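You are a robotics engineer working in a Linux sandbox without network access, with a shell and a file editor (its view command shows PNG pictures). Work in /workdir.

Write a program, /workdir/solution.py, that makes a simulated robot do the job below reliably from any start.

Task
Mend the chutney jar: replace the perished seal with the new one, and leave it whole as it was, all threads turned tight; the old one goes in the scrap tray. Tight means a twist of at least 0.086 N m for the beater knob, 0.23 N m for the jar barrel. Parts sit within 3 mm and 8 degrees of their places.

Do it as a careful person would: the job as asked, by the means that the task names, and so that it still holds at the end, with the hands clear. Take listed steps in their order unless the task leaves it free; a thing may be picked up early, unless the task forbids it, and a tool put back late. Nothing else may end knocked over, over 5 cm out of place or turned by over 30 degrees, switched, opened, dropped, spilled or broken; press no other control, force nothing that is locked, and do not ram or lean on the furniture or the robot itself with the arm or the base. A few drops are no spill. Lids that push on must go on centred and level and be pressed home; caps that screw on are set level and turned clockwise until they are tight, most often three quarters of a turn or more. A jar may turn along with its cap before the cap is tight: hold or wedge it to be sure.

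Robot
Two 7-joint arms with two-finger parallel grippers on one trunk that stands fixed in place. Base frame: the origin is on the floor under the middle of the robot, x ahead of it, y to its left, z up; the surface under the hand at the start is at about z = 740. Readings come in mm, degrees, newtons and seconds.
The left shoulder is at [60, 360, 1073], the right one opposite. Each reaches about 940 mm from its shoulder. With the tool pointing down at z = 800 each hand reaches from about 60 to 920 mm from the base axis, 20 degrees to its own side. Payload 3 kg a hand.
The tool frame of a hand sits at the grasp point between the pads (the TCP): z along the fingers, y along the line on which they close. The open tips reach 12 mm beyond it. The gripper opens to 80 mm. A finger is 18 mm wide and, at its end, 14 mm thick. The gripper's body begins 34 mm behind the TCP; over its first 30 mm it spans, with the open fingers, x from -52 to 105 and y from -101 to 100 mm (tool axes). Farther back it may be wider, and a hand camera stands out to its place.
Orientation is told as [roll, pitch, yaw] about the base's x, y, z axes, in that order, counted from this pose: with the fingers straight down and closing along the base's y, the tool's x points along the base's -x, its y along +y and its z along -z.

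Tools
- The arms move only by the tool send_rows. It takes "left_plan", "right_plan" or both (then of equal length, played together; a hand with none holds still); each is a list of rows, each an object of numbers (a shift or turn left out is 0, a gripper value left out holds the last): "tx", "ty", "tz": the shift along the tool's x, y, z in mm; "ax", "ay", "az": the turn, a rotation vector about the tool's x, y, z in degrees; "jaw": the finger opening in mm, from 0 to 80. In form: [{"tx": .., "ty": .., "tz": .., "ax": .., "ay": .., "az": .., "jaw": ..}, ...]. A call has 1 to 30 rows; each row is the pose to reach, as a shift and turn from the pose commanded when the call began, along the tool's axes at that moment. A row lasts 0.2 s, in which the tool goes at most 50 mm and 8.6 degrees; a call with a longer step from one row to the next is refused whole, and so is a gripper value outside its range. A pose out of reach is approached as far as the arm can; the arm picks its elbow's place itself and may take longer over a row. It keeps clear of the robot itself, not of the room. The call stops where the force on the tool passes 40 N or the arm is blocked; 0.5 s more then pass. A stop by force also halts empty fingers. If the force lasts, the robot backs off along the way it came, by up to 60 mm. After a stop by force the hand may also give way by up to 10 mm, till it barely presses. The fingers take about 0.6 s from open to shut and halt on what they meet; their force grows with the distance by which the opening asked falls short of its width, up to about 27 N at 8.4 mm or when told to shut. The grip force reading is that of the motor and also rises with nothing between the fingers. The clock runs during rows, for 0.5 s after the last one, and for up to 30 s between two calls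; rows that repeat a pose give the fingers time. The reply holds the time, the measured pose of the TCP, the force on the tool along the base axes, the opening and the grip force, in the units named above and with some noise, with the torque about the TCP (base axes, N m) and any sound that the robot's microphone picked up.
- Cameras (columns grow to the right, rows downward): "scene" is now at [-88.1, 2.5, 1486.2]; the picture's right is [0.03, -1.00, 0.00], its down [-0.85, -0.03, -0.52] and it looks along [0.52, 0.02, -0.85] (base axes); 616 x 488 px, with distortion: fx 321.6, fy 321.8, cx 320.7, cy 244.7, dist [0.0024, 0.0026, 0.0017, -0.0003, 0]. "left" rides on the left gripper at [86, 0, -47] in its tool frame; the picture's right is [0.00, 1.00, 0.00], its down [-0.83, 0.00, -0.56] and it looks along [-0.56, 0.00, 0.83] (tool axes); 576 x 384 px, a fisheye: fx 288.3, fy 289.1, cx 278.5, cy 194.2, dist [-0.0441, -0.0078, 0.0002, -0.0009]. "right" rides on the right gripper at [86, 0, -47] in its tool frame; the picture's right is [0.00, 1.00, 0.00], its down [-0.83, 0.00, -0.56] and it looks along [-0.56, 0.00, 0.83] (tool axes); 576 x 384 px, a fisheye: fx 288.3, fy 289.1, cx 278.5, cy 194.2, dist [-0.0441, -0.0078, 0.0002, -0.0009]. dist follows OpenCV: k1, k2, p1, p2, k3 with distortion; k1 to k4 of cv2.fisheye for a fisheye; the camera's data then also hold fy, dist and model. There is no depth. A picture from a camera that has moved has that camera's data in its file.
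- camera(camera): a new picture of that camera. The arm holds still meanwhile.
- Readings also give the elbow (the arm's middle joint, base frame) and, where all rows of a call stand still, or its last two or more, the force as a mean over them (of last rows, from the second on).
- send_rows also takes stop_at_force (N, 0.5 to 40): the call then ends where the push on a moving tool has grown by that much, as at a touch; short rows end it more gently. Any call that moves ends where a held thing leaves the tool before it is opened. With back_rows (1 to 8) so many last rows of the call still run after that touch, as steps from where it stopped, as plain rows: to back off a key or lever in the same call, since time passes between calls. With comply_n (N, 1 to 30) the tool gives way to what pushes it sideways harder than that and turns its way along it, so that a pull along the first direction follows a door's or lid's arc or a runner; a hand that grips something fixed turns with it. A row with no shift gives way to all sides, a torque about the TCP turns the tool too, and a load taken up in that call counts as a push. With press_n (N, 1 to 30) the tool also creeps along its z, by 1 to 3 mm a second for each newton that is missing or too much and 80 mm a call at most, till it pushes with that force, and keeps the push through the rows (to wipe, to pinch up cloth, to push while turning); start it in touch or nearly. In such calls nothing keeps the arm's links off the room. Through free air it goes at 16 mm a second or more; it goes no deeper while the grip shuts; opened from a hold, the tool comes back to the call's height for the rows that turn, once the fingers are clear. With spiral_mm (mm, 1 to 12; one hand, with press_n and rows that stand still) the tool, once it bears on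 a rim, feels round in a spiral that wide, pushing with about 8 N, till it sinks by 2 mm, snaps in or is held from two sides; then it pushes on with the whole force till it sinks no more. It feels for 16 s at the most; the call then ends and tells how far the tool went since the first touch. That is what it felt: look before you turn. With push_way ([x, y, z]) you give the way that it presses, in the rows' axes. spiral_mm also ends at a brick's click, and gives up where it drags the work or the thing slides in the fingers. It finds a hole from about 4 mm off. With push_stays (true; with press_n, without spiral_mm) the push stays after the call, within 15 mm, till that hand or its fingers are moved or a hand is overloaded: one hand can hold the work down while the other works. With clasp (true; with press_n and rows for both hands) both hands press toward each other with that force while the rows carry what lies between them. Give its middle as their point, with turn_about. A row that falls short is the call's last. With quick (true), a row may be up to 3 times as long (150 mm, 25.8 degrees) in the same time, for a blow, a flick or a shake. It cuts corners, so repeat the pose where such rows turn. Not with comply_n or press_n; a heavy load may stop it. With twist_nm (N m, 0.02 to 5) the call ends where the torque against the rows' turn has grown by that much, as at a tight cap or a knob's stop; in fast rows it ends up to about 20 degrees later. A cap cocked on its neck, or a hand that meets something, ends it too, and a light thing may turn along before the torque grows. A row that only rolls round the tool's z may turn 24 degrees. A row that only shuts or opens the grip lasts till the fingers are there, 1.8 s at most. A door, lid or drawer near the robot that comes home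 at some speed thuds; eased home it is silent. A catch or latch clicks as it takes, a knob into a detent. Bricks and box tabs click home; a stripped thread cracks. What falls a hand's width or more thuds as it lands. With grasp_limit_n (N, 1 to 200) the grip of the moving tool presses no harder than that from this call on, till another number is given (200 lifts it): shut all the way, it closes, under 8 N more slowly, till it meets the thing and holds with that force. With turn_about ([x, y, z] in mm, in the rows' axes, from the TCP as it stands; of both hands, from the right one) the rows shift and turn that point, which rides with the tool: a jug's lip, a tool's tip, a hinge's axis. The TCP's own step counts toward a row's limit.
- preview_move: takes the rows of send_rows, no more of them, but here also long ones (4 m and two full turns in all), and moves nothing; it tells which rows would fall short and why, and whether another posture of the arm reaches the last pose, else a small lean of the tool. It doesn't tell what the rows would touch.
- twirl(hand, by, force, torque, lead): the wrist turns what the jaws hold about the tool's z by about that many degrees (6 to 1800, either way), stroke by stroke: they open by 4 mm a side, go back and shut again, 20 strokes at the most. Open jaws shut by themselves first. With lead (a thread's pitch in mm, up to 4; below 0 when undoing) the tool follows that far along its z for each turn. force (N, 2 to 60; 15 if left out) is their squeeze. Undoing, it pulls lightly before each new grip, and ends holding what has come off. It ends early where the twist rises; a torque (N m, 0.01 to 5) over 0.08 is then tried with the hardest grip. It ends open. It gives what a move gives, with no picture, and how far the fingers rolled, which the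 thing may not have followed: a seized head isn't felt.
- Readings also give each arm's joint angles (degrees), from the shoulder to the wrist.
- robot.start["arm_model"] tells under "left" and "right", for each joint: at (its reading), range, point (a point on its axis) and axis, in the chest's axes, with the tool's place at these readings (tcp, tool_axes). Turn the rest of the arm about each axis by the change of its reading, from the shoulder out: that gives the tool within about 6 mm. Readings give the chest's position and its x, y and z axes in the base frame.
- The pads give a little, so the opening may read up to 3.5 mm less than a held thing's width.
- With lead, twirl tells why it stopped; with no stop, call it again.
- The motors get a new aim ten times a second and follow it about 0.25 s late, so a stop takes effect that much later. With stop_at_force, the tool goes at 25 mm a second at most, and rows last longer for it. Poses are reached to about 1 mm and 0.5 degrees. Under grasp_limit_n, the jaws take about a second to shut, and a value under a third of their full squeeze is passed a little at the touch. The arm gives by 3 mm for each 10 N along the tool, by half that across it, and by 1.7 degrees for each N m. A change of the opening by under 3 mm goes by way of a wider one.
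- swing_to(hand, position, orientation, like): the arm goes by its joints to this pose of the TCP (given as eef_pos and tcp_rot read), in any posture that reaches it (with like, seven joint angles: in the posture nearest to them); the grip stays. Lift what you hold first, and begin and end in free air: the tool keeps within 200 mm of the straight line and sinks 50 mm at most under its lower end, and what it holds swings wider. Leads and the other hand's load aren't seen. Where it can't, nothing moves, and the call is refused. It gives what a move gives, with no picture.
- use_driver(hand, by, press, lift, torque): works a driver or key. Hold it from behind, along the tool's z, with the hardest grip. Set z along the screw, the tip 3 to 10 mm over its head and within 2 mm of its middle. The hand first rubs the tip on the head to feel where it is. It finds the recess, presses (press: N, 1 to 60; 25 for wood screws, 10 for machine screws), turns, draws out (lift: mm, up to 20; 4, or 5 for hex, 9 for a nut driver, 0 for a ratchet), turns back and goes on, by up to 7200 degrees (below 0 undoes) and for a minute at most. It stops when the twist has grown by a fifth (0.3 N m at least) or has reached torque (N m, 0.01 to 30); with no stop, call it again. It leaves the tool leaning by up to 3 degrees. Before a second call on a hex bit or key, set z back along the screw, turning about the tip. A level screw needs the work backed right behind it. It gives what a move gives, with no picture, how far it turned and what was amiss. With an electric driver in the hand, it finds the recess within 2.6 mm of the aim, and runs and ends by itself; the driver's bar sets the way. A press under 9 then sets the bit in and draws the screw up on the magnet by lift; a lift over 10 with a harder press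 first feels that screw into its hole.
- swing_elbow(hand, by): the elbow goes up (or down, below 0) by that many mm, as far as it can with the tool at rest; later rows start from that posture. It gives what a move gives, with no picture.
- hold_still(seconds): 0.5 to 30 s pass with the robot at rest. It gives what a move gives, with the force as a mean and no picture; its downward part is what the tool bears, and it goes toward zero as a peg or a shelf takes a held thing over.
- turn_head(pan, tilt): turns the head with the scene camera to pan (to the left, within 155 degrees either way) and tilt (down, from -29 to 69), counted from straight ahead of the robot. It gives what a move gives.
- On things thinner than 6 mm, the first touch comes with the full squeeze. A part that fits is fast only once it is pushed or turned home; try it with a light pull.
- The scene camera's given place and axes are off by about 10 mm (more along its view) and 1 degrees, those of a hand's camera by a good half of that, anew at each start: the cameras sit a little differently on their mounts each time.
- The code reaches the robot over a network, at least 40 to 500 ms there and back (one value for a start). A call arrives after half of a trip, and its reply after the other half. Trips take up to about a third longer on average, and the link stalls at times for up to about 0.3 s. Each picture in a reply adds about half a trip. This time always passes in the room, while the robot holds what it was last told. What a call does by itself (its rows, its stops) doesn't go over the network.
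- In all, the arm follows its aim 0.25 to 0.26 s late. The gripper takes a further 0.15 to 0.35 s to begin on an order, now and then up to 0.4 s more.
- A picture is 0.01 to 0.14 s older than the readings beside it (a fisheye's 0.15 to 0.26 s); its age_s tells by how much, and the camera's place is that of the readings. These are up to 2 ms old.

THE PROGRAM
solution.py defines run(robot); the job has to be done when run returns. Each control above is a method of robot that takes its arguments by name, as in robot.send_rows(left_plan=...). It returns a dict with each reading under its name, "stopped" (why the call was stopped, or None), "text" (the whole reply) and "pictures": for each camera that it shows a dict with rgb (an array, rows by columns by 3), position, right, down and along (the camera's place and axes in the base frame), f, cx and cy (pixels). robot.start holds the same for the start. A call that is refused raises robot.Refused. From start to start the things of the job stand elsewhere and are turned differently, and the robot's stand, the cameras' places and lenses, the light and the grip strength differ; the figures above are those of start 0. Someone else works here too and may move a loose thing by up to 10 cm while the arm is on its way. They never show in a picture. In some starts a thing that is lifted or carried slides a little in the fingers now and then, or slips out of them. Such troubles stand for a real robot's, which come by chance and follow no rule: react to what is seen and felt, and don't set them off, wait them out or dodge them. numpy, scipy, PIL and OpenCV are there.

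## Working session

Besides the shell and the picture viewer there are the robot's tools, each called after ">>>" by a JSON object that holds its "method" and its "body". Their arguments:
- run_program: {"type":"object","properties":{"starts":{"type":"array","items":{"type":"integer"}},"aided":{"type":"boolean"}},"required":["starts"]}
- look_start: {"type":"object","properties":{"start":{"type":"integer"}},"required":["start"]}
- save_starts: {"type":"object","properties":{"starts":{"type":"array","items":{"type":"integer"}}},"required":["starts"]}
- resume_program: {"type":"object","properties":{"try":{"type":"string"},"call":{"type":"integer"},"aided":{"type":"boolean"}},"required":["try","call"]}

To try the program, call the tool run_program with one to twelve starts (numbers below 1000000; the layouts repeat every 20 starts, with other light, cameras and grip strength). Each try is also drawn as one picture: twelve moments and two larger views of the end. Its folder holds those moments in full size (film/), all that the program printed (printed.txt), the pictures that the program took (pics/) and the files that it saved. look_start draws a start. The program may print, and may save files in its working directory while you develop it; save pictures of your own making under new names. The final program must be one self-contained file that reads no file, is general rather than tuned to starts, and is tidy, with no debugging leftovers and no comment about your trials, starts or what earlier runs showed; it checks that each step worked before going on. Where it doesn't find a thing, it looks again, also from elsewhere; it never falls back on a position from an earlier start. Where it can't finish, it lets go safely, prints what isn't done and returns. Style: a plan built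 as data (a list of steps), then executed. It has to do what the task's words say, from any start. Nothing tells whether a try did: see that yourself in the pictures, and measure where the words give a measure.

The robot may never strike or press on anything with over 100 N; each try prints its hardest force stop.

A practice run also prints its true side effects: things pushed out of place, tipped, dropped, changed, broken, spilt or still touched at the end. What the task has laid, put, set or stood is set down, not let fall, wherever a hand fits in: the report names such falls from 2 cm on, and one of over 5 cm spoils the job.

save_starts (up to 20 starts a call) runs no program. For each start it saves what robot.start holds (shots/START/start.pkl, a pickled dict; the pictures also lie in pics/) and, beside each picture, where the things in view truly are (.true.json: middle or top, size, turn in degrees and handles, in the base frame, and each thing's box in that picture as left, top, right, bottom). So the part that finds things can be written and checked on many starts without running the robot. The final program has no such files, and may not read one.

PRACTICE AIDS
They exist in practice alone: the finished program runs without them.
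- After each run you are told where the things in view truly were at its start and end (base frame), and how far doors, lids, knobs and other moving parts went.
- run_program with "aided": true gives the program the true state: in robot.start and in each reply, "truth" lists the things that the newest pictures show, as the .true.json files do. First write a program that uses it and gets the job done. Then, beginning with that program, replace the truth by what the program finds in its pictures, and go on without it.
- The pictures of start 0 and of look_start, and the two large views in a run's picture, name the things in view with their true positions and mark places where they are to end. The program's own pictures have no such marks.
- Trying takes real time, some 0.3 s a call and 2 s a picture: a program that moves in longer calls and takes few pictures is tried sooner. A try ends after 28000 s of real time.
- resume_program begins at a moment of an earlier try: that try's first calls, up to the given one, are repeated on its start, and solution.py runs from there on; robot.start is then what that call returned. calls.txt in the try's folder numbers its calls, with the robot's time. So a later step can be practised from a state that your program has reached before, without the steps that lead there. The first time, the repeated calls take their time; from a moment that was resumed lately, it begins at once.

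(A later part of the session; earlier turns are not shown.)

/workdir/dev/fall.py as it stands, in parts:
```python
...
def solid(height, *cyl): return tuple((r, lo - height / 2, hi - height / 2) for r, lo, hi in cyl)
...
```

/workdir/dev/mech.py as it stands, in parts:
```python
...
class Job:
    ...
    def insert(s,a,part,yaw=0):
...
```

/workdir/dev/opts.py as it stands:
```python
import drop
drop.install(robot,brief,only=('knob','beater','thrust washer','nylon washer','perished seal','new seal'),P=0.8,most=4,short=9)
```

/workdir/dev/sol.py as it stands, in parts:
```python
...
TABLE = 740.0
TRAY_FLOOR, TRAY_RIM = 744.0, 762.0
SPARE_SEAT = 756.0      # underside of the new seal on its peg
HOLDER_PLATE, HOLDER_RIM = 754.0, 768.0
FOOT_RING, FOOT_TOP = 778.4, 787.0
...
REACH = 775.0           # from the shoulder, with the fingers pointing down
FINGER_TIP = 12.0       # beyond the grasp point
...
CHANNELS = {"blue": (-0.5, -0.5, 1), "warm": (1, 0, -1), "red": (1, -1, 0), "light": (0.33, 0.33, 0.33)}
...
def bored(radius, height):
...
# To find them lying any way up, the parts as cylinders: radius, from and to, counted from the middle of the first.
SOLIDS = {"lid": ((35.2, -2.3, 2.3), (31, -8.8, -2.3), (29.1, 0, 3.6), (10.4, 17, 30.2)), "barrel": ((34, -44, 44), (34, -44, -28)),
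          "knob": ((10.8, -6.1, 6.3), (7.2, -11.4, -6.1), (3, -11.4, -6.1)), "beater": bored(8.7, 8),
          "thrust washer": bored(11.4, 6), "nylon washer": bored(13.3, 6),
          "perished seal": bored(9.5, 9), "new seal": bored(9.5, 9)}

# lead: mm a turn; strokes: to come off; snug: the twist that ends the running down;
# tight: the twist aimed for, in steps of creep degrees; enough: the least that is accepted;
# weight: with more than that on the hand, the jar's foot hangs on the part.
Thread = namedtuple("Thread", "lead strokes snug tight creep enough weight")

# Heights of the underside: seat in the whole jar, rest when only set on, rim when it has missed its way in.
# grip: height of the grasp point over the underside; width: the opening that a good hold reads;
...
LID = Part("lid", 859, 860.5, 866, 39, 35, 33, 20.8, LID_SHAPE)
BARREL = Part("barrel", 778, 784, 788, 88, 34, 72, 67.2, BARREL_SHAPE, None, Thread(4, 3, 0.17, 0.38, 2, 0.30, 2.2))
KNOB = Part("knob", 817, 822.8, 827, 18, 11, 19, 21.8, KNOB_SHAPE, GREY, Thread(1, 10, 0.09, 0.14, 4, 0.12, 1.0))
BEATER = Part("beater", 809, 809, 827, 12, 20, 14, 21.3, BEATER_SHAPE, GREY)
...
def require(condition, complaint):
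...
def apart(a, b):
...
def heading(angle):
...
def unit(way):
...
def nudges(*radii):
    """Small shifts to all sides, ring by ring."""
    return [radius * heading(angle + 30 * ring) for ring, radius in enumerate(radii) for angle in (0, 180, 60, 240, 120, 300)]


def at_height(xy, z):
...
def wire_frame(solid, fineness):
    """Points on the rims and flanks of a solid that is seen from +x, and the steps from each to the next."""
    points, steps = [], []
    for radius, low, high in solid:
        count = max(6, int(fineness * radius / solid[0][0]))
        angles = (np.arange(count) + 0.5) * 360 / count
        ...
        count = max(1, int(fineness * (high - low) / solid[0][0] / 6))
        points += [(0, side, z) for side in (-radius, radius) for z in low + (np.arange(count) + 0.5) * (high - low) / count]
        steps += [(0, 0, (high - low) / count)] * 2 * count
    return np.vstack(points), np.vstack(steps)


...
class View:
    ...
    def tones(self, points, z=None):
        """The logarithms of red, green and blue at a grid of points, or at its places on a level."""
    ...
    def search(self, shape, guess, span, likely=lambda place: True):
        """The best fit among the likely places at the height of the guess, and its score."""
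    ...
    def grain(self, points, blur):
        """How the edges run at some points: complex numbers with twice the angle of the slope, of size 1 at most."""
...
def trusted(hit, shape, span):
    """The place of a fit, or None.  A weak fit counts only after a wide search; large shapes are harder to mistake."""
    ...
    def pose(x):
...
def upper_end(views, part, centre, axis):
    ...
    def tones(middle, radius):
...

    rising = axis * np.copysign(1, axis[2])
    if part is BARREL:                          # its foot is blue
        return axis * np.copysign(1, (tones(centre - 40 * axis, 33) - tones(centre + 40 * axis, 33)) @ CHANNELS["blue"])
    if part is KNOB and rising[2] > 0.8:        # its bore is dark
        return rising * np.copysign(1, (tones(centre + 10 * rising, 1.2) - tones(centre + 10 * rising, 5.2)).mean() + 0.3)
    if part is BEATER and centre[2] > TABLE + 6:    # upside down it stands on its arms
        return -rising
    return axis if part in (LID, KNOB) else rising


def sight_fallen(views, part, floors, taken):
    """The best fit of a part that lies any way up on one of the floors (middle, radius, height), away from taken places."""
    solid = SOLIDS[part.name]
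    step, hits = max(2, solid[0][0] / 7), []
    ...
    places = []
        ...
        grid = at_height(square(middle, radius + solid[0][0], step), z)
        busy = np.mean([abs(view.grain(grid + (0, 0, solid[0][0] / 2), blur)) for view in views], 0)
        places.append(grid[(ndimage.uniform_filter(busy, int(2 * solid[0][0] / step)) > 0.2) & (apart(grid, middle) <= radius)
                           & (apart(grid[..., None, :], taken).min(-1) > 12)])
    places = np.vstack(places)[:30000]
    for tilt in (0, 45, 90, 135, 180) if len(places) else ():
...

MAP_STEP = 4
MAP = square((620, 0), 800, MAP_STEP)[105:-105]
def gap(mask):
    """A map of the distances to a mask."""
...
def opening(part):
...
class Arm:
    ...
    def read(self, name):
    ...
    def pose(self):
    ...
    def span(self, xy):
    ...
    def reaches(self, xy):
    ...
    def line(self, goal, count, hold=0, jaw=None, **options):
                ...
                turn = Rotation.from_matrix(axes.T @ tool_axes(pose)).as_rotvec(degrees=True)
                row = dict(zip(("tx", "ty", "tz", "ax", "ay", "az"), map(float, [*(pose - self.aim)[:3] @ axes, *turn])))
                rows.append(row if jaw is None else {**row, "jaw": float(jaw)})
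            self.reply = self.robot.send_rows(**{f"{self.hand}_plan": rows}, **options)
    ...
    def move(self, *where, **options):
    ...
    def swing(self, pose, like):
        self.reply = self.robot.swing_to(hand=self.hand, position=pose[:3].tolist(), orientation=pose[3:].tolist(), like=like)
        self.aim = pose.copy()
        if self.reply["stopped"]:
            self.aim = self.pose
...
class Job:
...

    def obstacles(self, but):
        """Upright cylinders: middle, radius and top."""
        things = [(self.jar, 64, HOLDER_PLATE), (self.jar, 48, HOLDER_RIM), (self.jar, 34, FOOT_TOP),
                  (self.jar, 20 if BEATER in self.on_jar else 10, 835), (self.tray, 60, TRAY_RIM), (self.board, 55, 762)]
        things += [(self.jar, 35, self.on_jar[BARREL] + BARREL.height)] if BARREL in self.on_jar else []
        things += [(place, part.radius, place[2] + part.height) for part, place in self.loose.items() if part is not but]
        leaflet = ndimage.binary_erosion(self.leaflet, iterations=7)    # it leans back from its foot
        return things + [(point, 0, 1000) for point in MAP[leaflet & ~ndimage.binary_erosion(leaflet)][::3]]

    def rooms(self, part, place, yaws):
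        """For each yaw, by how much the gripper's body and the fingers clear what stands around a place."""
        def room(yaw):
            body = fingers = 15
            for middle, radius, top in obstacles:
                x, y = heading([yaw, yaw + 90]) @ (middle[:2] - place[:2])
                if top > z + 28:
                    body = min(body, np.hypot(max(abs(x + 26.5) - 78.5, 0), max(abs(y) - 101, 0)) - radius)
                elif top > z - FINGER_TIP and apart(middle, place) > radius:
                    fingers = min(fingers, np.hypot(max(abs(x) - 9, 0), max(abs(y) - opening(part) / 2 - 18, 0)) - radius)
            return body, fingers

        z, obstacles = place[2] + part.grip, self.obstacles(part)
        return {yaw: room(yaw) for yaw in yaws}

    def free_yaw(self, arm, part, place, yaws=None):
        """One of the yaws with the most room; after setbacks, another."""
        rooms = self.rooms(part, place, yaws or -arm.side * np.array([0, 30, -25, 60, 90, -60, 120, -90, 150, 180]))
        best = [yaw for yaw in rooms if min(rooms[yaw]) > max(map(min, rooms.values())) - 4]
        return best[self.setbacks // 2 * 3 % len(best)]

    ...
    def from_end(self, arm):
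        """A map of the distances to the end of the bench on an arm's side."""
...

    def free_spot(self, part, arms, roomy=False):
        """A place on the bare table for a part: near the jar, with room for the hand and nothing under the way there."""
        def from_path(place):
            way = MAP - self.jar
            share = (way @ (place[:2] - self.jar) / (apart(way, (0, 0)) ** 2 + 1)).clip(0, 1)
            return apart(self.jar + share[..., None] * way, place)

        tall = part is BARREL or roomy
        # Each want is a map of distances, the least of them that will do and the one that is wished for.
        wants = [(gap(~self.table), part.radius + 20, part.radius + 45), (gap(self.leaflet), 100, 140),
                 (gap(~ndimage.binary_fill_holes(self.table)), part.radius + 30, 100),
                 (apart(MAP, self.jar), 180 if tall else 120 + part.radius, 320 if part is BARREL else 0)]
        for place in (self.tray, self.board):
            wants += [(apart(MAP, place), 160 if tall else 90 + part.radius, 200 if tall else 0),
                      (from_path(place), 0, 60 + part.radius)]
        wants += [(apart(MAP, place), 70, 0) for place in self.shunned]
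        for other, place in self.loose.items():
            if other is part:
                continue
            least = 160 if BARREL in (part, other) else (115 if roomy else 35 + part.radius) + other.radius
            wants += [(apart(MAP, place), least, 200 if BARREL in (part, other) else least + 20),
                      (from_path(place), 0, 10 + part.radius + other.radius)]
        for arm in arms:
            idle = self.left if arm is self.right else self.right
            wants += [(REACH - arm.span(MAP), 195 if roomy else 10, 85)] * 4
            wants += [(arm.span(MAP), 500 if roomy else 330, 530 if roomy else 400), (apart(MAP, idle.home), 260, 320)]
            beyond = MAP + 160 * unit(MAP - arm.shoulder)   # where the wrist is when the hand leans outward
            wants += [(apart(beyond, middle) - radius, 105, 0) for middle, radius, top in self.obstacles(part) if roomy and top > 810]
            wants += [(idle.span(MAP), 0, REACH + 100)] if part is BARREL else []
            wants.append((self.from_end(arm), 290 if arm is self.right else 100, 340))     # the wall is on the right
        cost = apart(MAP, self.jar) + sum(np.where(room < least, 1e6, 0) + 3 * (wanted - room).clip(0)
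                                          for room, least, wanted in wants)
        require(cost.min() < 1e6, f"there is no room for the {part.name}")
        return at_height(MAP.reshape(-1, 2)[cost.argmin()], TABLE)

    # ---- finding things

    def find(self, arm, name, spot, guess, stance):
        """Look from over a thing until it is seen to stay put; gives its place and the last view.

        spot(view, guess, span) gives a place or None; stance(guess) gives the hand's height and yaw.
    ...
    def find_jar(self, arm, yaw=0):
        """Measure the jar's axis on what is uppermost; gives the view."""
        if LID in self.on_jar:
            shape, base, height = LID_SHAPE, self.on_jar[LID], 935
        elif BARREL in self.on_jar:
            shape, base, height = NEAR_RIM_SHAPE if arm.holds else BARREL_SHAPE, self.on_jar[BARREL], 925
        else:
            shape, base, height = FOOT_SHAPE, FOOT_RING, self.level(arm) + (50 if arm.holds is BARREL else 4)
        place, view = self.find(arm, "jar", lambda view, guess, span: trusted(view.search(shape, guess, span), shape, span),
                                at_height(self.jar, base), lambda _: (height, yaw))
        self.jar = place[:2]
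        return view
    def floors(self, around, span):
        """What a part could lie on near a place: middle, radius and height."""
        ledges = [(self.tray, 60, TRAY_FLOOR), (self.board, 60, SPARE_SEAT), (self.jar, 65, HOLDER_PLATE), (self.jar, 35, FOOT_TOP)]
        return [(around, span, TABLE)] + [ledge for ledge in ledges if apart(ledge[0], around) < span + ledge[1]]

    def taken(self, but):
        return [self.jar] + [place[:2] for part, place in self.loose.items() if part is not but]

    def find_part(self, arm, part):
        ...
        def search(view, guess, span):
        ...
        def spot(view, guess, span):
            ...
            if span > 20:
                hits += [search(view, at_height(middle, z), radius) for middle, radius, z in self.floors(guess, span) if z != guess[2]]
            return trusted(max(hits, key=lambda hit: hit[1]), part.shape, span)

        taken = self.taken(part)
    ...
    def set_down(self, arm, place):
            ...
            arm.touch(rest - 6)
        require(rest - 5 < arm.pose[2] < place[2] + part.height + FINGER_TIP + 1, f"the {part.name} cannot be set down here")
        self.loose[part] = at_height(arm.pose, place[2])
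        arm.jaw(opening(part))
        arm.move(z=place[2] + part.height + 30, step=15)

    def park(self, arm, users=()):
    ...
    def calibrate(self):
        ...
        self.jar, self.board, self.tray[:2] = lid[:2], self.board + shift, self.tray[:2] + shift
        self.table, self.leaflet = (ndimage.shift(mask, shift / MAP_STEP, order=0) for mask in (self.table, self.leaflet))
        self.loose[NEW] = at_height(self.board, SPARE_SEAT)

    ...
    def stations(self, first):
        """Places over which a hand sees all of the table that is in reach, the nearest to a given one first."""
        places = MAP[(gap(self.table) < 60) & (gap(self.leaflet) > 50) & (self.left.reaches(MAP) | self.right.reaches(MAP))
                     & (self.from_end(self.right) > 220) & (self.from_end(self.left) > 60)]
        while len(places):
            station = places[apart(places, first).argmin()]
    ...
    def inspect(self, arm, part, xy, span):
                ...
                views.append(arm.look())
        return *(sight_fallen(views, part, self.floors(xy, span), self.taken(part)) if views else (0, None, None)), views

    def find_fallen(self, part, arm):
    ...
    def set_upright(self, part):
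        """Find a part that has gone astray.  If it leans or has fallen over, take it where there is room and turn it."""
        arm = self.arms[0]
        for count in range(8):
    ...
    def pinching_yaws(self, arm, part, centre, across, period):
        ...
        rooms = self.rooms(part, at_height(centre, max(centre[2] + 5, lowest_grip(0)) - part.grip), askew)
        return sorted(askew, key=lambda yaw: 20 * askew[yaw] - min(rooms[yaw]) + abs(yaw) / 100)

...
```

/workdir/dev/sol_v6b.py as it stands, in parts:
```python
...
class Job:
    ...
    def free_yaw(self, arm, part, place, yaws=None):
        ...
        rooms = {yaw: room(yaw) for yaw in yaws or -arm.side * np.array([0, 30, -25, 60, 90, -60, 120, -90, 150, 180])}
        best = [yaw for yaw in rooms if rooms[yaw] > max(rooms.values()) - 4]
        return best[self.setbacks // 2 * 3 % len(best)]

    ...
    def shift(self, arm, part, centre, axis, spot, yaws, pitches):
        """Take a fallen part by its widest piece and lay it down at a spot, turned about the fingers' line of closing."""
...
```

```bash
cd /workdir; python - <<'E'
p='dev/sol.py'; s=open(p).read()
def rep(a,b):
    global s
    assert s.count(a)==1,(s.count(a),a)
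    s=s.replace(a,b)
rep('''SOLIDS = {"lid": ((35.2, -2.3, 2.3), (31, -8.8, -2.3), (29.1, 0, 3.6), (10.4, 17, 30.2)), "barrel": ((34, -44, 44), (34, -44, -28)),
          "knob": ((10.8, -6.1, 6.3), (7.2, -11.4, -6.1), (3, -11.4, -6.1)), "beater": bored(8.7, 8),
          "thrust washer": bored(11.4, 6), "nylon washer": bored(13.3, 6),
          "perished seal": bored(9.5, 9), "new seal": bored(9.5, 9)}
''','''SOLIDS = {
    "lid": ((35.2, -2.3, 2.3), (31, -8.8, -2.3), (29.1, 0, 3.6), (10.4, 17, 30.2)),
    "barrel": ((34, -44, 44), (34, -44, -28)),
    "knob": ((10.8, -6.1, 6.3), (7.2, -11.4, -6.1), (3, -11.4, -6.1)),
    "beater": bored(8.7, 8),
    "thrust washer": bored(11.4, 6),
    "nylon washer": bored(13.3, 6),
    "perished seal": bored(9.5, 9),
    "new seal": bored(9.5, 9),
}
''')
rep('''    return [radius * heading(angle + 30 * ring) for ring, radius in enumerate(radii) for angle in (0, 180, 60, 240, 120, 300)]
''','''    return [radius * heading(angle + 30 * ring)
            for ring, radius in enumerate(radii) for angle in (0, 180, 60, 240, 120, 300)]
''')
rep('''        points += [(0, side, z) for side in (-radius, radius) for z in low + (np.arange(count) + 0.5) * (high - low) / count]
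''','''        heights = low + (np.arange(count) + 0.5) * (high - low) / count
        points += [(0, side, z) for side in (-radius, radius) for z in heights]
''')
rep('''        return axis * np.copysign(1, (tones(centre - 40 * axis, 33) - tones(centre + 40 * axis, 33)) @ CHANNELS["blue"])
''','''        bluer = (tones(centre - 40 * axis, 33) - tones(centre + 40 * axis, 33)) @ CHANNELS["blue"]
        return axis * np.copysign(1, bluer)
''')
rep('''        return rising * np.copysign(1, (tones(centre + 10 * rising, 1.2) - tones(centre + 10 * rising, 5.2)).mean() + 0.3)
''','''        darker = (tones(centre + 10 * rising, 5.2) - tones(centre + 10 * rising, 1.2)).mean()
        return rising if darker < 0.3 else -rising
''')
rep('''    if part is BARREL:                          # its foot is blue''','''    if part is BARREL:                              # its foot is blue''')
rep('''    if part is KNOB and rising[2] > 0.8:        # its bore is dark''','''    if part is KNOB and rising[2] > 0.8:            # its bore is dark''')
rep('''    """The best fit of a part that lies any way up on one of the floors (middle, radius, height), away from taken places."""
''','''    """The best fit of a part that lies any way up on one of the floors, away from the taken places."""
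''')
rep('''        busy = np.mean([abs(view.grain(grid + (0, 0, solid[0][0] / 2), blur)) for view in views], 0)
        places.append(grid[(ndimage.uniform_filter(busy, int(2 * solid[0][0] / step)) > 0.2) & (apart(grid, middle) <= radius)
                           & (apart(grid[..., None, :], taken).min(-1) > 12)])
''','''        edges = np.mean([abs(view.grain(grid + (0, 0, solid[0][0] / 2), blur)) for view in views], 0)
        busy = ndimage.uniform_filter(edges, int(2 * solid[0][0] / step)) > 0.2
        places.append(grid[busy & (apart(grid, middle) <= radius) & (apart(grid[..., None, :], taken).min(-1) > 12)])
''')
rep('''                row = dict(zip(("tx", "ty", "tz", "ax", "ay", "az"), map(float, [*(pose - self.aim)[:3] @ axes, *turn])))
''','''                shift = (pose - self.aim)[:3] @ axes
                row = dict(zip(("tx", "ty", "tz", "ax", "ay", "az"), map(float, [*shift, *turn])))
''')
rep('''        self.reply = self.robot.swing_to(hand=self.hand, position=pose[:3].tolist(), orientation=pose[3:].tolist(), like=like)
''','''        self.reply = self.robot.swing_to(hand=self.hand, position=pose[:3].tolist(), orientation=pose[3:].tolist(),
                                         like=like)
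''')
rep('''                  (self.jar, 20 if BEATER in self.on_jar else 10, 835), (self.tray, 60, TRAY_RIM), (self.board, 55, 762)]
''','''                  (self.jar, 20 if BEATER in self.on_jar else 10, KNOB.seat + KNOB.height),
                  (self.tray, 60, TRAY_RIM), (self.board, 55, SPARE_SEAT + 6)]
''')
rep('''        things += [(place, part.radius, place[2] + part.height) for part, place in self.loose.items() if part is not but]
''','''        things += [(place, part.radius, place[2] + part.height) for part, place in self.others(but)]
''')
rep('''    def obstacles(self, but):
''','''    def others(self, but):
        """The loose parts but one, with their places."""
        return [(part, place) for part, place in self.loose.items() if part is not but]

    def obstacles(self, but):
''')
rep('''        return [self.jar] + [place[:2] for part, place in self.loose.items() if part is not but]
''','''        return [self.jar] + [place[:2] for _, place in self.others(but)]
''')
a=s.index('    def rooms(self'); b=s.index('    def free_yaw(self')
s=s[:a]+'''    def rooms(self, part, place, yaws):
        """For each yaw, by how much the gripper's body and the fingers clear what stands around a place."""
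        def room(yaw):
            gaps = [15]
            for middle, radius, top in obstacles:
                offset = heading([yaw, yaw + 90]) @ (middle[:2] - place[:2])
                if top > z + 28:
                    gaps.append(outside(offset + (26.5, 0), (78.5, 101)) - radius)
                elif top > z - FINGER_TIP and apart(middle, place) > radius:
                    gaps.append(outside(offset, (9, opening(part) / 2 + 18)) - radius)
            return min(gaps)

        def outside(offset, box):
            return np.linalg.norm((abs(offset) - box).clip(0))

        z, obstacles = place[2] + part.grip, self.obstacles(part)
        return {yaw: room(yaw) for yaw in yaws}

'''+s[b:]
rep('''        best = [yaw for yaw in rooms if min(rooms[yaw]) > max(map(min, rooms.values())) - 4]
''','''        best = [yaw for yaw in rooms if rooms[yaw] > max(rooms.values()) - 4]
''')
rep("20 * askew[yaw] - min(rooms[yaw]) + abs(yaw) / 100","20 * askew[yaw] - rooms[yaw] + abs(yaw) / 100")
a=s.index('    def free_spot(self'); b=s.index('    # ---- finding things')
s=s[:a]+'''    def free_spot(self, part, arms, roomy=False):
        """A place for a part near the jar that the arms reach; a roomy one lets the hand lean there."""
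        def from_path(place):
            way = MAP - self.jar
            share = (way @ (place[:2] - self.jar) / (apart(way, (0, 0)) ** 2 + 1)).clip(0, 1)
            return apart(self.jar + share[..., None] * way, place)

        def want(distances, least, wished=0, weight=3):
            cost[:] += np.where(distances < least, 1e6, 0) + weight * (wished - distances).clip(0)

        cost, tall = apart(MAP, self.jar), part is BARREL or roomy

        # On the bare table, away from its edges and from what stands on it.
        want(gap(~self.table), part.radius + 20, part.radius + 45)
        want(gap(~ndimage.binary_fill_holes(self.table)), part.radius + 30, 100)
        want(gap(self.leaflet), 100, 140)
        want(apart(MAP, self.jar), 180 if tall else 120 + part.radius, 320 if part is BARREL else 0)
        for place in self.shunned:
            want(apart(MAP, place), 70)

        # With room for the hand, and rather with nothing under the way there.
        for place in (self.tray, self.board):
            want(apart(MAP, place), 160 if tall else 90 + part.radius, 200 if tall else 0)
            want(from_path(place), 0, 60 + part.radius)
        for other, place in self.others(part):
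            least = 160 if BARREL in (part, other) else (115 if roomy else 35 + part.radius) + other.radius
            want(apart(MAP, place), least, 200 if BARREL in (part, other) else least + 20)
            want(from_path(place), 0, 10 + part.radius + other.radius)

        # In easy reach, and clear of the idle arm and of the wall on the right.
        for arm in arms:
            idle = self.left if arm is self.right else self.right
            want(REACH - arm.span(MAP), 195 if roomy else 10, 85, weight=12)
            want(arm.span(MAP), 500 if roomy else 330, 530 if roomy else 400)
            want(apart(MAP, idle.home), 260, 320)
            want(self.from_end(arm), 290 if arm is self.right else 100, 340)
            if part is BARREL:
                want(idle.span(MAP), 0, REACH + 100)
            leaning_wrist = MAP + 160 * unit(MAP - arm.shoulder)
            for middle, radius, top in self.obstacles(part) if roomy else ():
                if top > 810:
                    want(apart(leaning_wrist, middle) - radius, 105)
        require(cost.min() < 1e6, f"there is no room for the {part.name}")
        return at_height(MAP.reshape(-1, 2)[cost.argmin()], TABLE)

'''+s[b:]
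rep('''        """Measure the jar's axis on what is uppermost; gives the view."""
        if LID''','''        """Measure the jar's axis on what is uppermost; gives the view."""
        def spot(view, guess, span):
            return trusted(view.search(shape, guess, span), shape, span)

        if LID''')
rep('''        place, view = self.find(arm, "jar", lambda view, guess, span: trusted(view.search(shape, guess, span), shape, span),
                                at_height(self.jar, base), lambda _: (height, yaw))
''','''        place, view = self.find(arm, "jar", spot, at_height(self.jar, base), lambda _: (height, yaw))
''')
rep('''        ledges = [(self.tray, 60, TRAY_FLOOR), (self.board, 60, SPARE_SEAT), (self.jar, 65, HOLDER_PLATE), (self.jar, 35, FOOT_TOP)]
''','''        ledges = [(self.tray, 60, TRAY_FLOOR), (self.board, 60, SPARE_SEAT),
                  (self.jar, 65, HOLDER_PLATE), (self.jar, 35, FOOT_TOP)]
''')
rep('''                hits += [search(view, at_height(middle, z), radius) for middle, radius, z in self.floors(guess, span) if z != guess[2]]
''','''                hits += [search(view, at_height(middle, z), radius)
                         for middle, radius, z in self.floors(guess, span) if z != guess[2]]
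''')
rep('''        require(rest - 5 < arm.pose[2] < place[2] + part.height + FINGER_TIP + 1, f"the {part.name} cannot be set down here")
''','''        top = place[2] + part.height
        require(rest - 5 < arm.pose[2] < top + FINGER_TIP + 1, f"the {part.name} cannot be set down here")
''')
rep('''        arm.move(z=place[2] + part.height + 30, step=15)
''','''        arm.move(z=top + 30, step=15)
''')
rep('''        self.table, self.leaflet = (ndimage.shift(mask, shift / MAP_STEP, order=0) for mask in (self.table, self.leaflet))
''','''        self.table = ndimage.shift(self.table, shift / MAP_STEP, order=0)
        self.leaflet = ndimage.shift(self.leaflet, shift / MAP_STEP, order=0)
''')
rep('''        places = MAP[(gap(self.table) < 60) & (gap(self.leaflet) > 50) & (self.left.reaches(MAP) | self.right.reaches(MAP))
                     & (self.from_end(self.right) > 220) & (self.from_end(self.left) > 60)]
''','''        clear = (gap(self.leaflet) > 50) & (self.from_end(self.right) > 220) & (self.from_end(self.left) > 60)
        places = MAP[clear & (gap(self.table) < 60) & (self.left.reaches(MAP) | self.right.reaches(MAP))]
''')
rep('''        return *(sight_fallen(views, part, self.floors(xy, span), self.taken(part)) if views else (0, None, None)), views
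''','''        require(views, f"the {arm.hand} hand cannot look for the {part.name}")
        return *sight_fallen(views, part, self.floors(xy, span), self.taken(part)), views
''')
rep('''        """Find a part that has gone astray.  If it leans or has fallen over, take it where there is room and turn it."""
''','''        """Find a part that has gone astray.  If it leans or has fallen over, take it to a roomy spot and turn it."""
''')
open(p,'w').write(s)
E
awk 'length>120{print FNR": "$0}' dev/sol.py; python tmp/park3.py | head -8; cat dev/log.py
```

```text
0 r lid:l[548,472]/r[,580,-256] bar:l[548,472]/r[,612,-344] nyl:l[548,472]/- new yaw 0
1 r lid:l[476,,8]/- bar:l[588,596]/- nyl:l[588,592]/- new yaw 0
2 r lid:l[560,152]/r[,576,-360] bar:l[572,352]/r[,576,-360] nyl:l[540,192]/- new yaw 0
3 r lid:l[544,120]/r[,560,-412] bar:l[576,372]/r[,560,-412] nyl:l[588,332]/- new yaw 0
4 r lid:l[600,152]/r[,576,-332] bar:l[584,452]/r[,576,-332] nyl:l[564,204]/- new yaw 0
5 r lid:l[580,496]/r[476,40] bar:l[580,496]/- nyl:l[572,492]/- new yaw 0
6 r lid:l[560,136]/r[,576,-224] bar:l[588,404]/r[,596,-404] nyl:l[604,404]/- new yaw 0
7 l lid:r[,552,-108]/l[548,52] bar:r[,572,-248]/l[584,492] nyl:r[,548,-164]/l[560,652] new yaw 0
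import pickle,time,sys,re,inspect
import numpy as np
class Log:
    """robot wrapper: writes every call to log.txt, pickles the pictures"""
    def __init__(s,robot,keep=True):
        s.r=robot; s.start=robot.start; s.Refused=robot.Refused; s.truth={}; s.n=0; s.tag=''; s.note(s.start); s.mounts={}; s.last=None; s.f=open('log.txt','w',buffering=1); s.keep=keep; s.job=None
    def say(s,*a): print(*a,file=s.f)
    def note(s,rep):
        for x in rep.get('truth') or []: s.truth[x['name']]=x
    def __getattr__(s,name):
        def call(**k):
            try: rep=getattr(s.r,name)(**k)
            except s.Refused as e: s.say('REFUSED',name,e); raise
            s.n+=1; s.note(rep); s.rep=rep
            if name=='camera':
                m=s.mounts.get(k['camera'])
                if s.job is not None and k['camera']!='scene': m=getattr(s.job,k['camera']).mount
                if s.keep: pickle.dump(dict(pic=rep['pictures'][k['camera']],truth=rep.get('truth'),all=dict(s.truth),rep=s.last,cam=k['camera'],mount=m),open(f'{s.n:03d}_{s.tag.replace(" ","_")}.pkl','wb'))
                s.say(s.n,'camera',k['camera'],s.tag); return rep
            if 't' in rep:
                s.last={a:b for a,b in rep.items() if a not in('pictures',)}
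                h=k.get('hand') or ('left' if 'left_plan' in k else 'right'); g=lambda a:rep.get(h+'_'+a)
                o={a[:5]:b for a,b in k.items() if 'plan' not in a and a not in('hand','like','orientation','position','quick')}
                st=rep.get('stopped') and re.sub(r'stopped in |\(\w+ hand\): |the force on the tool changed.*|; the commanded.*','',rep['stopped'])
                line=' '.join(map(str,[s.n,name[:5].replace('send_',''),h[0],o or '','t',rep['t'],'p',g('eef_pos'),'r',g('tcp_rot'),'F',g('ft_force'),'Tz',g('wrist_torque')[2],'w',g('gripper_width'),g('gripper_force'),'e',[round(x) for x in g('elbow')],*(['heard='+str(rep['heard'])] if rep.get('heard') else []),*(['STOP',st] if st else []),'j',[round(x) for x in g('joint angles')],*re.findall(r'the (\w+ \w+ leant.*)',rep['text']),*(['REACH'] if 'out of reach' in rep['text'] else [])]))
                s.say(line.replace(', ',',').replace("'",''))
            return rep
        return call
    def tr(s,*names): s.say('      TRUTH',*[f"{n[-12:]}{t['centre']}y{t['yaw']}t{t['tilt']}".replace('.0','').replace(', ',',') for n,t in s.truth.items() if 'centre' in t and (not names or any(x in n for x in names))])
```

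```bash
cd /workdir; python - <<'E'
p='dev/sol.py'; s=open(p).read()
a='''        require(views, f"the {arm.hand} hand cannot look for the {part.name}")
'''
assert a in s
s=s.replace(a,'''        if not views:
            return 0, None, None, views
''')
open(p,'w').write(s)
E
sed -i 's/T0>1500/T0>2400/' dev/drop.py; printf 'import drop\ndrop.watch(robot,brief)\n' > dev/opts.py; python -c "
import sys; sys.path.insert(0,'dev'); import sol"; df -h /workdir | tail -1; du -sh runs
```

```text
/dev/vda        252G  9.3G   72G  12% /
7.8G	runs
```

>>> {"method": "run_program", "body": {"starts": [140,141,142,143,144,145,146,147,148,149,150,151], "aided": true}}

```text
start 140: the program ran to its end; ended at 1072 s after 609 calls; force stops 0; side effects: none; picture: runs/039_start140/film.png
truly, at the start (base frame, mm): jar holder middle [465.0, -62.0, 754.0], turned -64.0 degrees; jar foot middle [460.0, -64.0, 790.0], turned -64.0 degrees; new seal middle [555.0, 230.0, 760.0], turned -116.0 degrees; jar barrel middle [465.0, -62.0, 822.0], turned -64.0 degrees; chutney jar lid middle [465.0, -62.0, 879.0], turned -64.0 degrees; scrap top [646.0, -68.0, 744.0], turned -49.0 degrees; scrap tray middle [646.0, -68.0, 751.0], turned -49.0 degrees; spares board middle [555.0, 230.0, 751.0], turned -116.0 degrees; chutney jar leaflet middle [834.0, 222.0, 873.0], turned -91.0 degrees
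truly, at the end (base frame, mm): jar holder middle [464.0, -61.0, 754.0], turned -68.0 degrees; jar foot middle [460.0, -62.0, 790.0], turned -69.0 degrees; jar barrel middle [464.0, -61.0, 822.0], turned -69.0 degrees; chutney jar lid middle [464.0, -61.0, 879.0], turned -171.0 degrees; perished seal middle [646.0, -70.0, 748.0], turned -64.0 degrees; scrap top [646.0, -68.0, 744.0], turned -49.0 degrees
the beater slipped out of the right hand|[..0]|tw0.15|tw0.40|The jar is mended. ; real min 15

start 141: the program ran to its end; ended at 750 s after 478 calls; force stops 0; side effects: none; picture: runs/039_start141/film.png
truly, at the start (base frame, mm): jar holder middle [600.0, 135.0, 754.0], turned -50.0 degrees; jar foot middle [596.0, 132.0, 790.0], turned -50.0 degrees; new seal middle [539.0, 417.0, 760.0], turned -92.0 degrees; jar barrel middle [600.0, 135.0, 822.0], turned -50.0 degrees; chutney jar lid middle [600.0, 135.0, 879.0], turned -50.0 degrees; scrap top [579.0, -172.0, 744.0], turned -126.0 degrees; spares board middle [539.0, 417.0, 751.0], turned -92.0 degrees; chutney jar leaflet middle [830.0, 355.0, 873.0], turned -92.0 degrees; scrap tray middle [579.0, -172.0, 751.0], turned -126.0 degrees
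truly, at the end (base frame, mm): jar holder middle [600.0, 135.0, 754.0], turned -50.0 degrees; jar foot middle [596.0, 131.0, 790.0], turned -50.0 degrees; jar barrel middle [599.0, 134.0, 822.0], turned 113.0 degrees; chutney jar lid middle [599.0, 134.0, 879.0], turned 57.0 degrees; perished seal middle [577.0, -172.0, 748.0], turned -51.0 degrees; scrap top [579.0, -172.0, 744.0], turned -126.0 degrees; spares board middle [539.0, 416.0, 751.0], turned -92.0 degrees; scrap tray middle [579.0, -172.0, 751.0], turned -126.0 degrees
tw0.15|tw0.39|The jar is mended. ; real min 11

start 142: the program ran to its end; ended at 918 s after 547 calls; force stops 0; side effects: none; picture: runs/039_start142/film.png
truly, at the start (base frame, mm): jar holder middle [762.0, -70.0, 754.0], turned -35.0 degrees; jar foot middle [759.0, -74.0, 790.0], turned -35.0 degrees; new seal middle [726.0, 235.0, 760.0], turned -87.0 degrees; jar barrel middle [762.0, -70.0, 822.0], turned -35.0 degrees; chutney jar lid middle [762.0, -70.0, 879.0], turned -35.0 degrees; scrap top [719.0, -287.0, 744.0], turned -85.0 degrees; spares board middle [726.0, 235.0, 751.0], turned -87.0 degrees; scrap tray middle [719.0, -287.0, 751.0], turned -85.0 degrees; chutney jar leaflet middle [989.0, 145.0, 873.0], turned -90.0 degrees
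truly, at the end (base frame, mm): jar holder middle [761.0, -71.0, 754.0], turned -34.0 degrees; jar foot middle [758.0, -74.0, 790.0], turned -35.0 degrees; new seal middle [761.0, -70.0, 792.0], turned -91.0 degrees; jar barrel middle [761.0, -70.0, 822.0], turned -23.0 degrees; chutney jar lid middle [761.0, -70.0, 879.0], turned -151.0 degrees; perished seal middle [716.0, -288.0, 748.0], turned 0.0 degrees; scrap top [719.0, -287.0, 744.0], turned -85.0 degrees
tw0.14|tw0.40|The jar is mended. ; real min 13

start 143: the program ran to its end; ended at 968 s after 523 calls; force stops 0; side effects: none; picture: runs/039_start143/film.png
truly, at the start (base frame, mm): jar holder middle [650.0, -94.0, 754.0], turned -128.0 degrees; jar foot middle [646.0, -92.0, 790.0], turned -128.0 degrees; new seal middle [666.0, 204.0, 760.0], turned -108.0 degrees; jar barrel middle [650.0, -94.0, 822.0], turned -128.0 degrees; chutney jar lid middle [650.0, -94.0, 879.0], turned -128.0 degrees; scrap top [678.0, -320.0, 744.0], turned -79.0 degrees; scrap tray middle [678.0, -320.0, 751.0], turned -79.0 degrees; spares board middle [666.0, 204.0, 751.0], turned -108.0 degrees
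truly, at the end (base frame, mm): jar holder middle [650.0, -94.0, 754.0], turned -128.0 degrees; jar foot middle [646.0, -91.0, 790.0], turned -129.0 degrees; new seal middle [650.0, -94.0, 792.0], turned -109.0 degrees; nylon washer middle [650.0, -93.0, 800.0], turned -128.0 degrees; thrust washer middle [650.0, -94.0, 806.0], turned -128.0 degrees; wire beater middle [650.0, -94.0, 815.0], turned -128.0 degrees; beater knob middle [650.0, -94.0, 826.0], turned -18.0 degrees; jar barrel middle [650.0, -94.0, 822.0], turned -117.0 degrees; chutney jar lid middle [650.0, -94.0, 879.0], turned 122.0 degrees; perished seal middle [673.0, -319.0, 748.0], turned -97.0 degrees; scrap top [678.0, -320.0, 744.0], turned -79.0 degrees; scrap tray middle [678.0, -320.0, 751.0], turned -79.0 degrees
the thrust washer stops 3 mm off its place|tw0.14|tw0.39|The jar is mended. ; real min 13

start 144: the program ran to its end; ended at 784 s after 489 calls; force stops 0; side effects: none; picture: runs/039_start144/film.png
truly, at the start (base frame, mm): jar holder middle [726.0, -48.0, 754.0], turned -56.0 degrees; jar foot middle [722.0, -51.0, 790.0], turned -56.0 degrees; new seal middle [711.0, 297.0, 760.0], turned -91.0 degrees; jar barrel middle [726.0, -48.0, 822.0], turned -56.0 degrees; chutney jar lid middle [726.0, -48.0, 879.0], turned -56.0 degrees; scrap top [721.0, -268.0, 744.0], turned -118.0 degrees; scrap tray middle [721.0, -268.0, 751.0], turned -118.0 degrees; spares board middle [711.0, 297.0, 751.0], turned -91.0 degrees
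truly, at the end (base frame, mm): jar holder middle [726.0, -48.0, 754.0], turned -55.0 degrees; jar foot middle [722.0, -51.0, 790.0], turned -57.0 degrees; new seal middle [725.0, -48.0, 792.0], turned -91.0 degrees; jar barrel middle [726.0, -48.0, 822.0], turned -47.0 degrees; chutney jar lid middle [726.0, -48.0, 879.0], turned -171.0 degrees; perished seal middle [718.0, -268.0, 748.0], turned -24.0 degrees; scrap top [721.0, -268.0, 744.0], turned -118.0 degrees
tw0.14|tw0.39|The jar is mended. ; real min 12

start 145: the program ran to its end; ended at 1185 s after 635 calls; force stops 0; side effects: cj beater on the floor; picture: runs/039_start145/film.png
truly, at the start (base frame, mm): jar holder middle [641.0, -42.0, 754.0], turned -89.0 degrees; jar foot middle [636.0, -42.0, 790.0], turned -89.0 degrees; new seal middle [638.0, 230.0, 760.0], turned -114.0 degrees; jar barrel middle [641.0, -42.0, 822.0], turned -89.0 degrees; chutney jar lid middle [641.0, -42.0, 879.0], turned -89.0 degrees; scrap top [649.0, -307.0, 744.0], turned -87.0 degrees; scrap tray middle [649.0, -307.0, 751.0], turned -87.0 degrees; spares board middle [638.0, 230.0, 751.0], turned -114.0 degrees; chutney jar leaflet middle [840.0, 234.0, 873.0], turned -85.0 degrees
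truly, at the end (base frame, mm): jar holder middle [641.0, -42.0, 754.0], turned -89.0 degrees; jar foot middle [637.0, -41.0, 790.0], turned -89.0 degrees; new seal middle [642.0, -41.0, 792.0], turned -115.0 degrees; nylon washer middle [642.0, -41.0, 800.0], turned -89.0 degrees; thrust washer middle [642.0, -41.0, 806.0], turned -90.0 degrees; beater knob middle [495.0, -163.0, 749.0], turned 46.0 degrees; jar barrel middle [496.0, -381.0, 784.0], turned 98.0 degrees; chutney jar lid middle [524.0, 102.0, 759.0], turned 155.0 degrees; perished seal middle [647.0, -306.0, 748.0], turned -89.0 degrees; scrap top [649.0, -307.0, 744.0], turned -87.0 degrees; chutney jar leaflet middle [840.0, 234.0, 873.0], turned -85.0 degrees; spares board middle [638.0, 230.0, 751.0], turned -114.0 degrees; scrap tray middle [649.0, -307.0, 751.0], turned -87.0 degrees
the beater slipped out of the right hand|[.......180..............]|ABORT the beater is nowhere to be seen ; real min 19

start 146: the program ran to its end; ended at 863 s after 503 calls; force stops 0; side effects: none; picture: runs/039_start146/film.png
truly, at the start (base frame, mm): jar holder middle [645.0, -47.0, 754.0], turned -149.0 degrees; jar foot middle [642.0, -42.0, 790.0], turned -149.0 degrees; new seal middle [710.0, 250.0, 760.0], turned -80.0 degrees; jar barrel middle [645.0, -47.0, 822.0], turned -149.0 degrees; chutney jar lid middle [645.0, -47.0, 879.0], turned -149.0 degrees; scrap top [753.0, -302.0, 744.0], turned -84.0 degrees; spares board middle [710.0, 250.0, 751.0], turned -80.0 degrees; scrap tray middle [753.0, -302.0, 751.0], turned -84.0 degrees
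truly, at the end (base frame, mm): jar holder middle [645.0, -46.0, 754.0], turned -148.0 degrees; jar foot middle [642.0, -41.0, 790.0], turned -150.0 degrees; new seal middle [645.0, -45.0, 792.0], turned -81.0 degrees; nylon washer middle [645.0, -45.0, 800.0], turned -157.0 degrees; thrust washer middle [645.0, -45.0, 806.0], turned 157.0 degrees; beater knob middle [645.0, -46.0, 826.0], turned -51.0 degrees; jar barrel middle [645.0, -46.0, 822.0], turned -139.0 degrees; chutney jar lid middle [645.0, -46.0, 879.0], turned 98.0 degrees; perished seal middle [752.0, -302.0, 748.0], turned -149.0 degrees; scrap top [753.0, -303.0, 744.0], turned -84.0 degrees
tw0.24|tw0.38|The jar is mended. ; real min 12

start 147: the program ran to its end; ended at 1233 s after 736 calls; force stops 0; side effects: none; picture: runs/039_start147/film.png
truly, at the start (base frame, mm): jar holder middle [701.0, 121.0, 754.0], turned -123.0 degrees; jar foot middle [697.0, 124.0, 790.0], turned -123.0 degrees; new seal middle [716.0, 377.0, 760.0], turned -82.0 degrees; jar barrel middle [701.0, 121.0, 822.0], turned -123.0 degrees; chutney jar lid middle [701.0, 121.0, 879.0], turned -123.0 degrees; scrap top [677.0, -134.0, 744.0], turned -71.0 degrees; scrap tray middle [677.0, -134.0, 751.0], turned -71.0 degrees
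truly, at the end (base frame, mm): jar holder middle [701.0, 121.0, 754.0], turned -125.0 degrees; jar foot middle [697.0, 123.0, 790.0], turned -126.0 degrees; jar barrel middle [701.0, 121.0, 822.0], turned 22.0 degrees; chutney jar lid middle [701.0, 121.0, 879.0], turned -12.0 degrees; perished seal middle [673.0, -135.0, 748.0], turned -124.0 degrees; scrap top [677.0, -134.0, 744.0], turned -71.0 degrees
the beater slipped out of the left hand|[.180.180.0]|it found no way there; nothing moved|[.0.0]|tw0.26|the barrel slipped out of the left hand|[.0]|tw0.41|The jar is mended. ; real min 19

start 148: the program ran to its end; ended at 842 s after 513 calls; force stops 0; side effects: none; picture: runs/039_start148/film.png
truly, at the start (base frame, mm): jar holder middle [550.0, 73.0, 754.0], turned -109.0 degrees; jar foot middle [545.0, 75.0, 790.0], turned -109.0 degrees; new seal middle [570.0, 257.0, 760.0], turned -104.0 degrees; jar barrel middle [550.0, 73.0, 822.0], turned -109.0 degrees; chutney jar lid middle [550.0, 73.0, 879.0], turned -109.0 degrees; scrap top [608.0, -317.0, 744.0], turned -72.0 degrees; spares board middle [570.0, 257.0, 751.0], turned -104.0 degrees; scrap tray middle [608.0, -317.0, 751.0], turned -72.0 degrees; chutney jar leaflet middle [779.0, 262.0, 873.0], turned -81.0 degrees
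truly, at the end (base frame, mm): jar holder middle [550.0, 71.0, 754.0], turned -115.0 degrees; jar foot middle [546.0, 73.0, 790.0], turned -117.0 degrees; new seal middle [550.0, 71.0, 792.0], turned -110.0 degrees; nylon washer middle [549.0, 70.0, 800.0], turned -137.0 degrees; thrust washer middle [550.0, 70.0, 806.0], turned -117.0 degrees; wire beater middle [550.0, 71.0, 815.0], turned -114.0 degrees; beater knob middle [550.0, 71.0, 826.0], turned -33.0 degrees; jar barrel middle [550.0, 71.0, 822.0], turned -125.0 degrees; chutney jar lid middle [550.0, 71.0, 879.0], turned 133.0 degrees; perished seal middle [608.0, -319.0, 748.0], turned -109.0 degrees; scrap top [608.0, -317.0, 744.0], turned -72.0 degrees; scrap tray middle [608.0, -317.0, 751.0], turned -72.0 degrees
tw0.16|tw0.40|The jar is mended. ; real min 13

start 149: the program ran to its end; ended at 846 s after 522 calls; force stops 0; side effects: none; picture: runs/039_start149/film.png
truly, at the start (base frame, mm): jar holder middle [607.0, 30.0, 754.0], turned -135.0 degrees; jar foot middle [604.0, 33.0, 790.0], turned -135.0 degrees; new seal middle [627.0, 307.0, 760.0], turned -83.0 degrees; jar barrel middle [607.0, 30.0, 822.0], turned -135.0 degrees; chutney jar lid middle [607.0, 30.0, 879.0], turned -135.0 degrees; scrap top [639.0, -260.0, 744.0], turned -65.0 degrees; spares board middle [627.0, 307.0, 751.0], turned -83.0 degrees; chutney jar leaflet middle [868.0, 276.0, 873.0], turned -74.0 degrees; scrap tray middle [639.0, -260.0, 751.0], turned -65.0 degrees
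truly, at the end (base frame, mm): jar holder middle [607.0, 30.0, 754.0], turned -136.0 degrees; jar foot middle [604.0, 33.0, 790.0], turned -137.0 degrees; new seal middle [608.0, 29.0, 792.0], turned -87.0 degrees; nylon washer middle [608.0, 29.0, 800.0], turned -137.0 degrees; thrust washer middle [607.0, 29.0, 806.0], turned -137.0 degrees; wire beater middle [608.0, 29.0, 815.0], turned -137.0 degrees; beater knob middle [608.0, 29.0, 826.0], turned -48.0 degrees; jar barrel middle [608.0, 29.0, 822.0], turned -139.0 degrees; chutney jar lid middle [608.0, 29.0, 879.0], turned 109.0 degrees; perished seal middle [635.0, -263.0, 748.0], turned -105.0 degrees; scrap top [639.0, -260.0, 744.0], turned -65.0 degrees; scrap tray middle [639.0, -260.0, 751.0], turned -65.0 degrees
tw0.15|tw0.39|The jar is mended. ; real min 12

start 150: the program ran to its end; ended at 1127 s after 579 calls; force stops 0; side effects: none; picture: runs/039_start150/film.png
truly, at the start (base frame, mm): jar holder middle [612.0, 9.0, 754.0], turned -116.0 degrees; jar foot middle [608.0, 11.0, 790.0], turned -116.0 degrees; new seal middle [634.0, 332.0, 760.0], turned -87.0 degrees; jar barrel middle [612.0, 9.0, 822.0], turned -116.0 degrees; chutney jar lid middle [612.0, 9.0, 879.0], turned -116.0 degrees; scrap top [697.0, -212.0, 744.0], turned -111.0 degrees; scrap tray middle [697.0, -212.0, 751.0], turned -111.0 degrees; spares board middle [634.0, 332.0, 751.0], turned -87.0 degrees
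truly, at the end (base frame, mm): jar holder middle [612.0, 9.0, 754.0], turned -115.0 degrees; jar foot middle [608.0, 11.0, 790.0], turned -117.0 degrees; new seal middle [612.0, 9.0, 792.0], turned -90.0 degrees; nylon washer middle [612.0, 9.0, 800.0], turned -123.0 degrees; thrust washer middle [612.0, 9.0, 806.0], turned -125.0 degrees; wire beater middle [612.0, 9.0, 815.0], turned -122.0 degrees; beater knob middle [612.0, 9.0, 826.0], turned -11.0 degrees; jar barrel middle [612.0, 9.0, 822.0], turned -115.0 degrees; chutney jar lid middle [612.0, 9.0, 879.0], turned 129.0 degrees; perished seal middle [696.0, -213.0, 748.0], turned -121.0 degrees; scrap top [697.0, -213.0, 744.0], turned -111.0 degrees; scrap tray middle [697.0, -213.0, 751.0], turned -111.0 degrees
the beater slipped out of the right hand|[.0]|tw0.14|tw0.38|The jar is mended. ; real min 15

start 151: the program ran to its end; ended at 1585 s after 834 calls; force stops 0; side effects: none; picture: runs/039_start151/film.png
truly, at the start (base frame, mm): jar holder middle [662.0, -19.0, 754.0], turned -122.0 degrees; jar foot middle [658.0, -16.0, 790.0], turned -122.0 degrees; new seal middle [691.0, 230.0, 760.0], turned -74.0 degrees; jar barrel middle [662.0, -19.0, 822.0], turned -122.0 degrees; chutney jar lid middle [662.0, -19.0, 879.0], turned -122.0 degrees; scrap top [667.0, -289.0, 744.0], turned -87.0 degrees; spares board middle [691.0, 230.0, 751.0], turned -74.0 degrees; scrap tray middle [667.0, -289.0, 751.0], turned -87.0 degrees; chutney jar leaflet middle [926.0, 181.0, 873.0], turned -84.0 degrees
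truly, at the end (base frame, mm): jar holder middle [662.0, -18.0, 754.0], turned -121.0 degrees; jar foot middle [658.0, -16.0, 790.0], turned -123.0 degrees; nylon washer middle [662.0, -18.0, 800.0], turned 84.0 degrees; jar barrel middle [662.0, -18.0, 822.0], turned -118.0 degrees; chutney jar lid middle [662.0, -18.0, 879.0], turned 122.0 degrees; perished seal middle [667.0, -291.0, 748.0], turned -94.0 degrees; scrap top [668.0, -289.0, 744.0], turned -87.0 degrees; scrap tray middle [668.0, -289.0, 751.0], turned -87.0 degrees
the thrust washer slipped out of the right hand|[.0]|the thrust washer slipped out of the right hand|[.0.0]|the nylon washer slipped out of the right hand|[..90..90.90.90.0]|tw0.14|tw0.39|The jar is mended. ; real min 23
```

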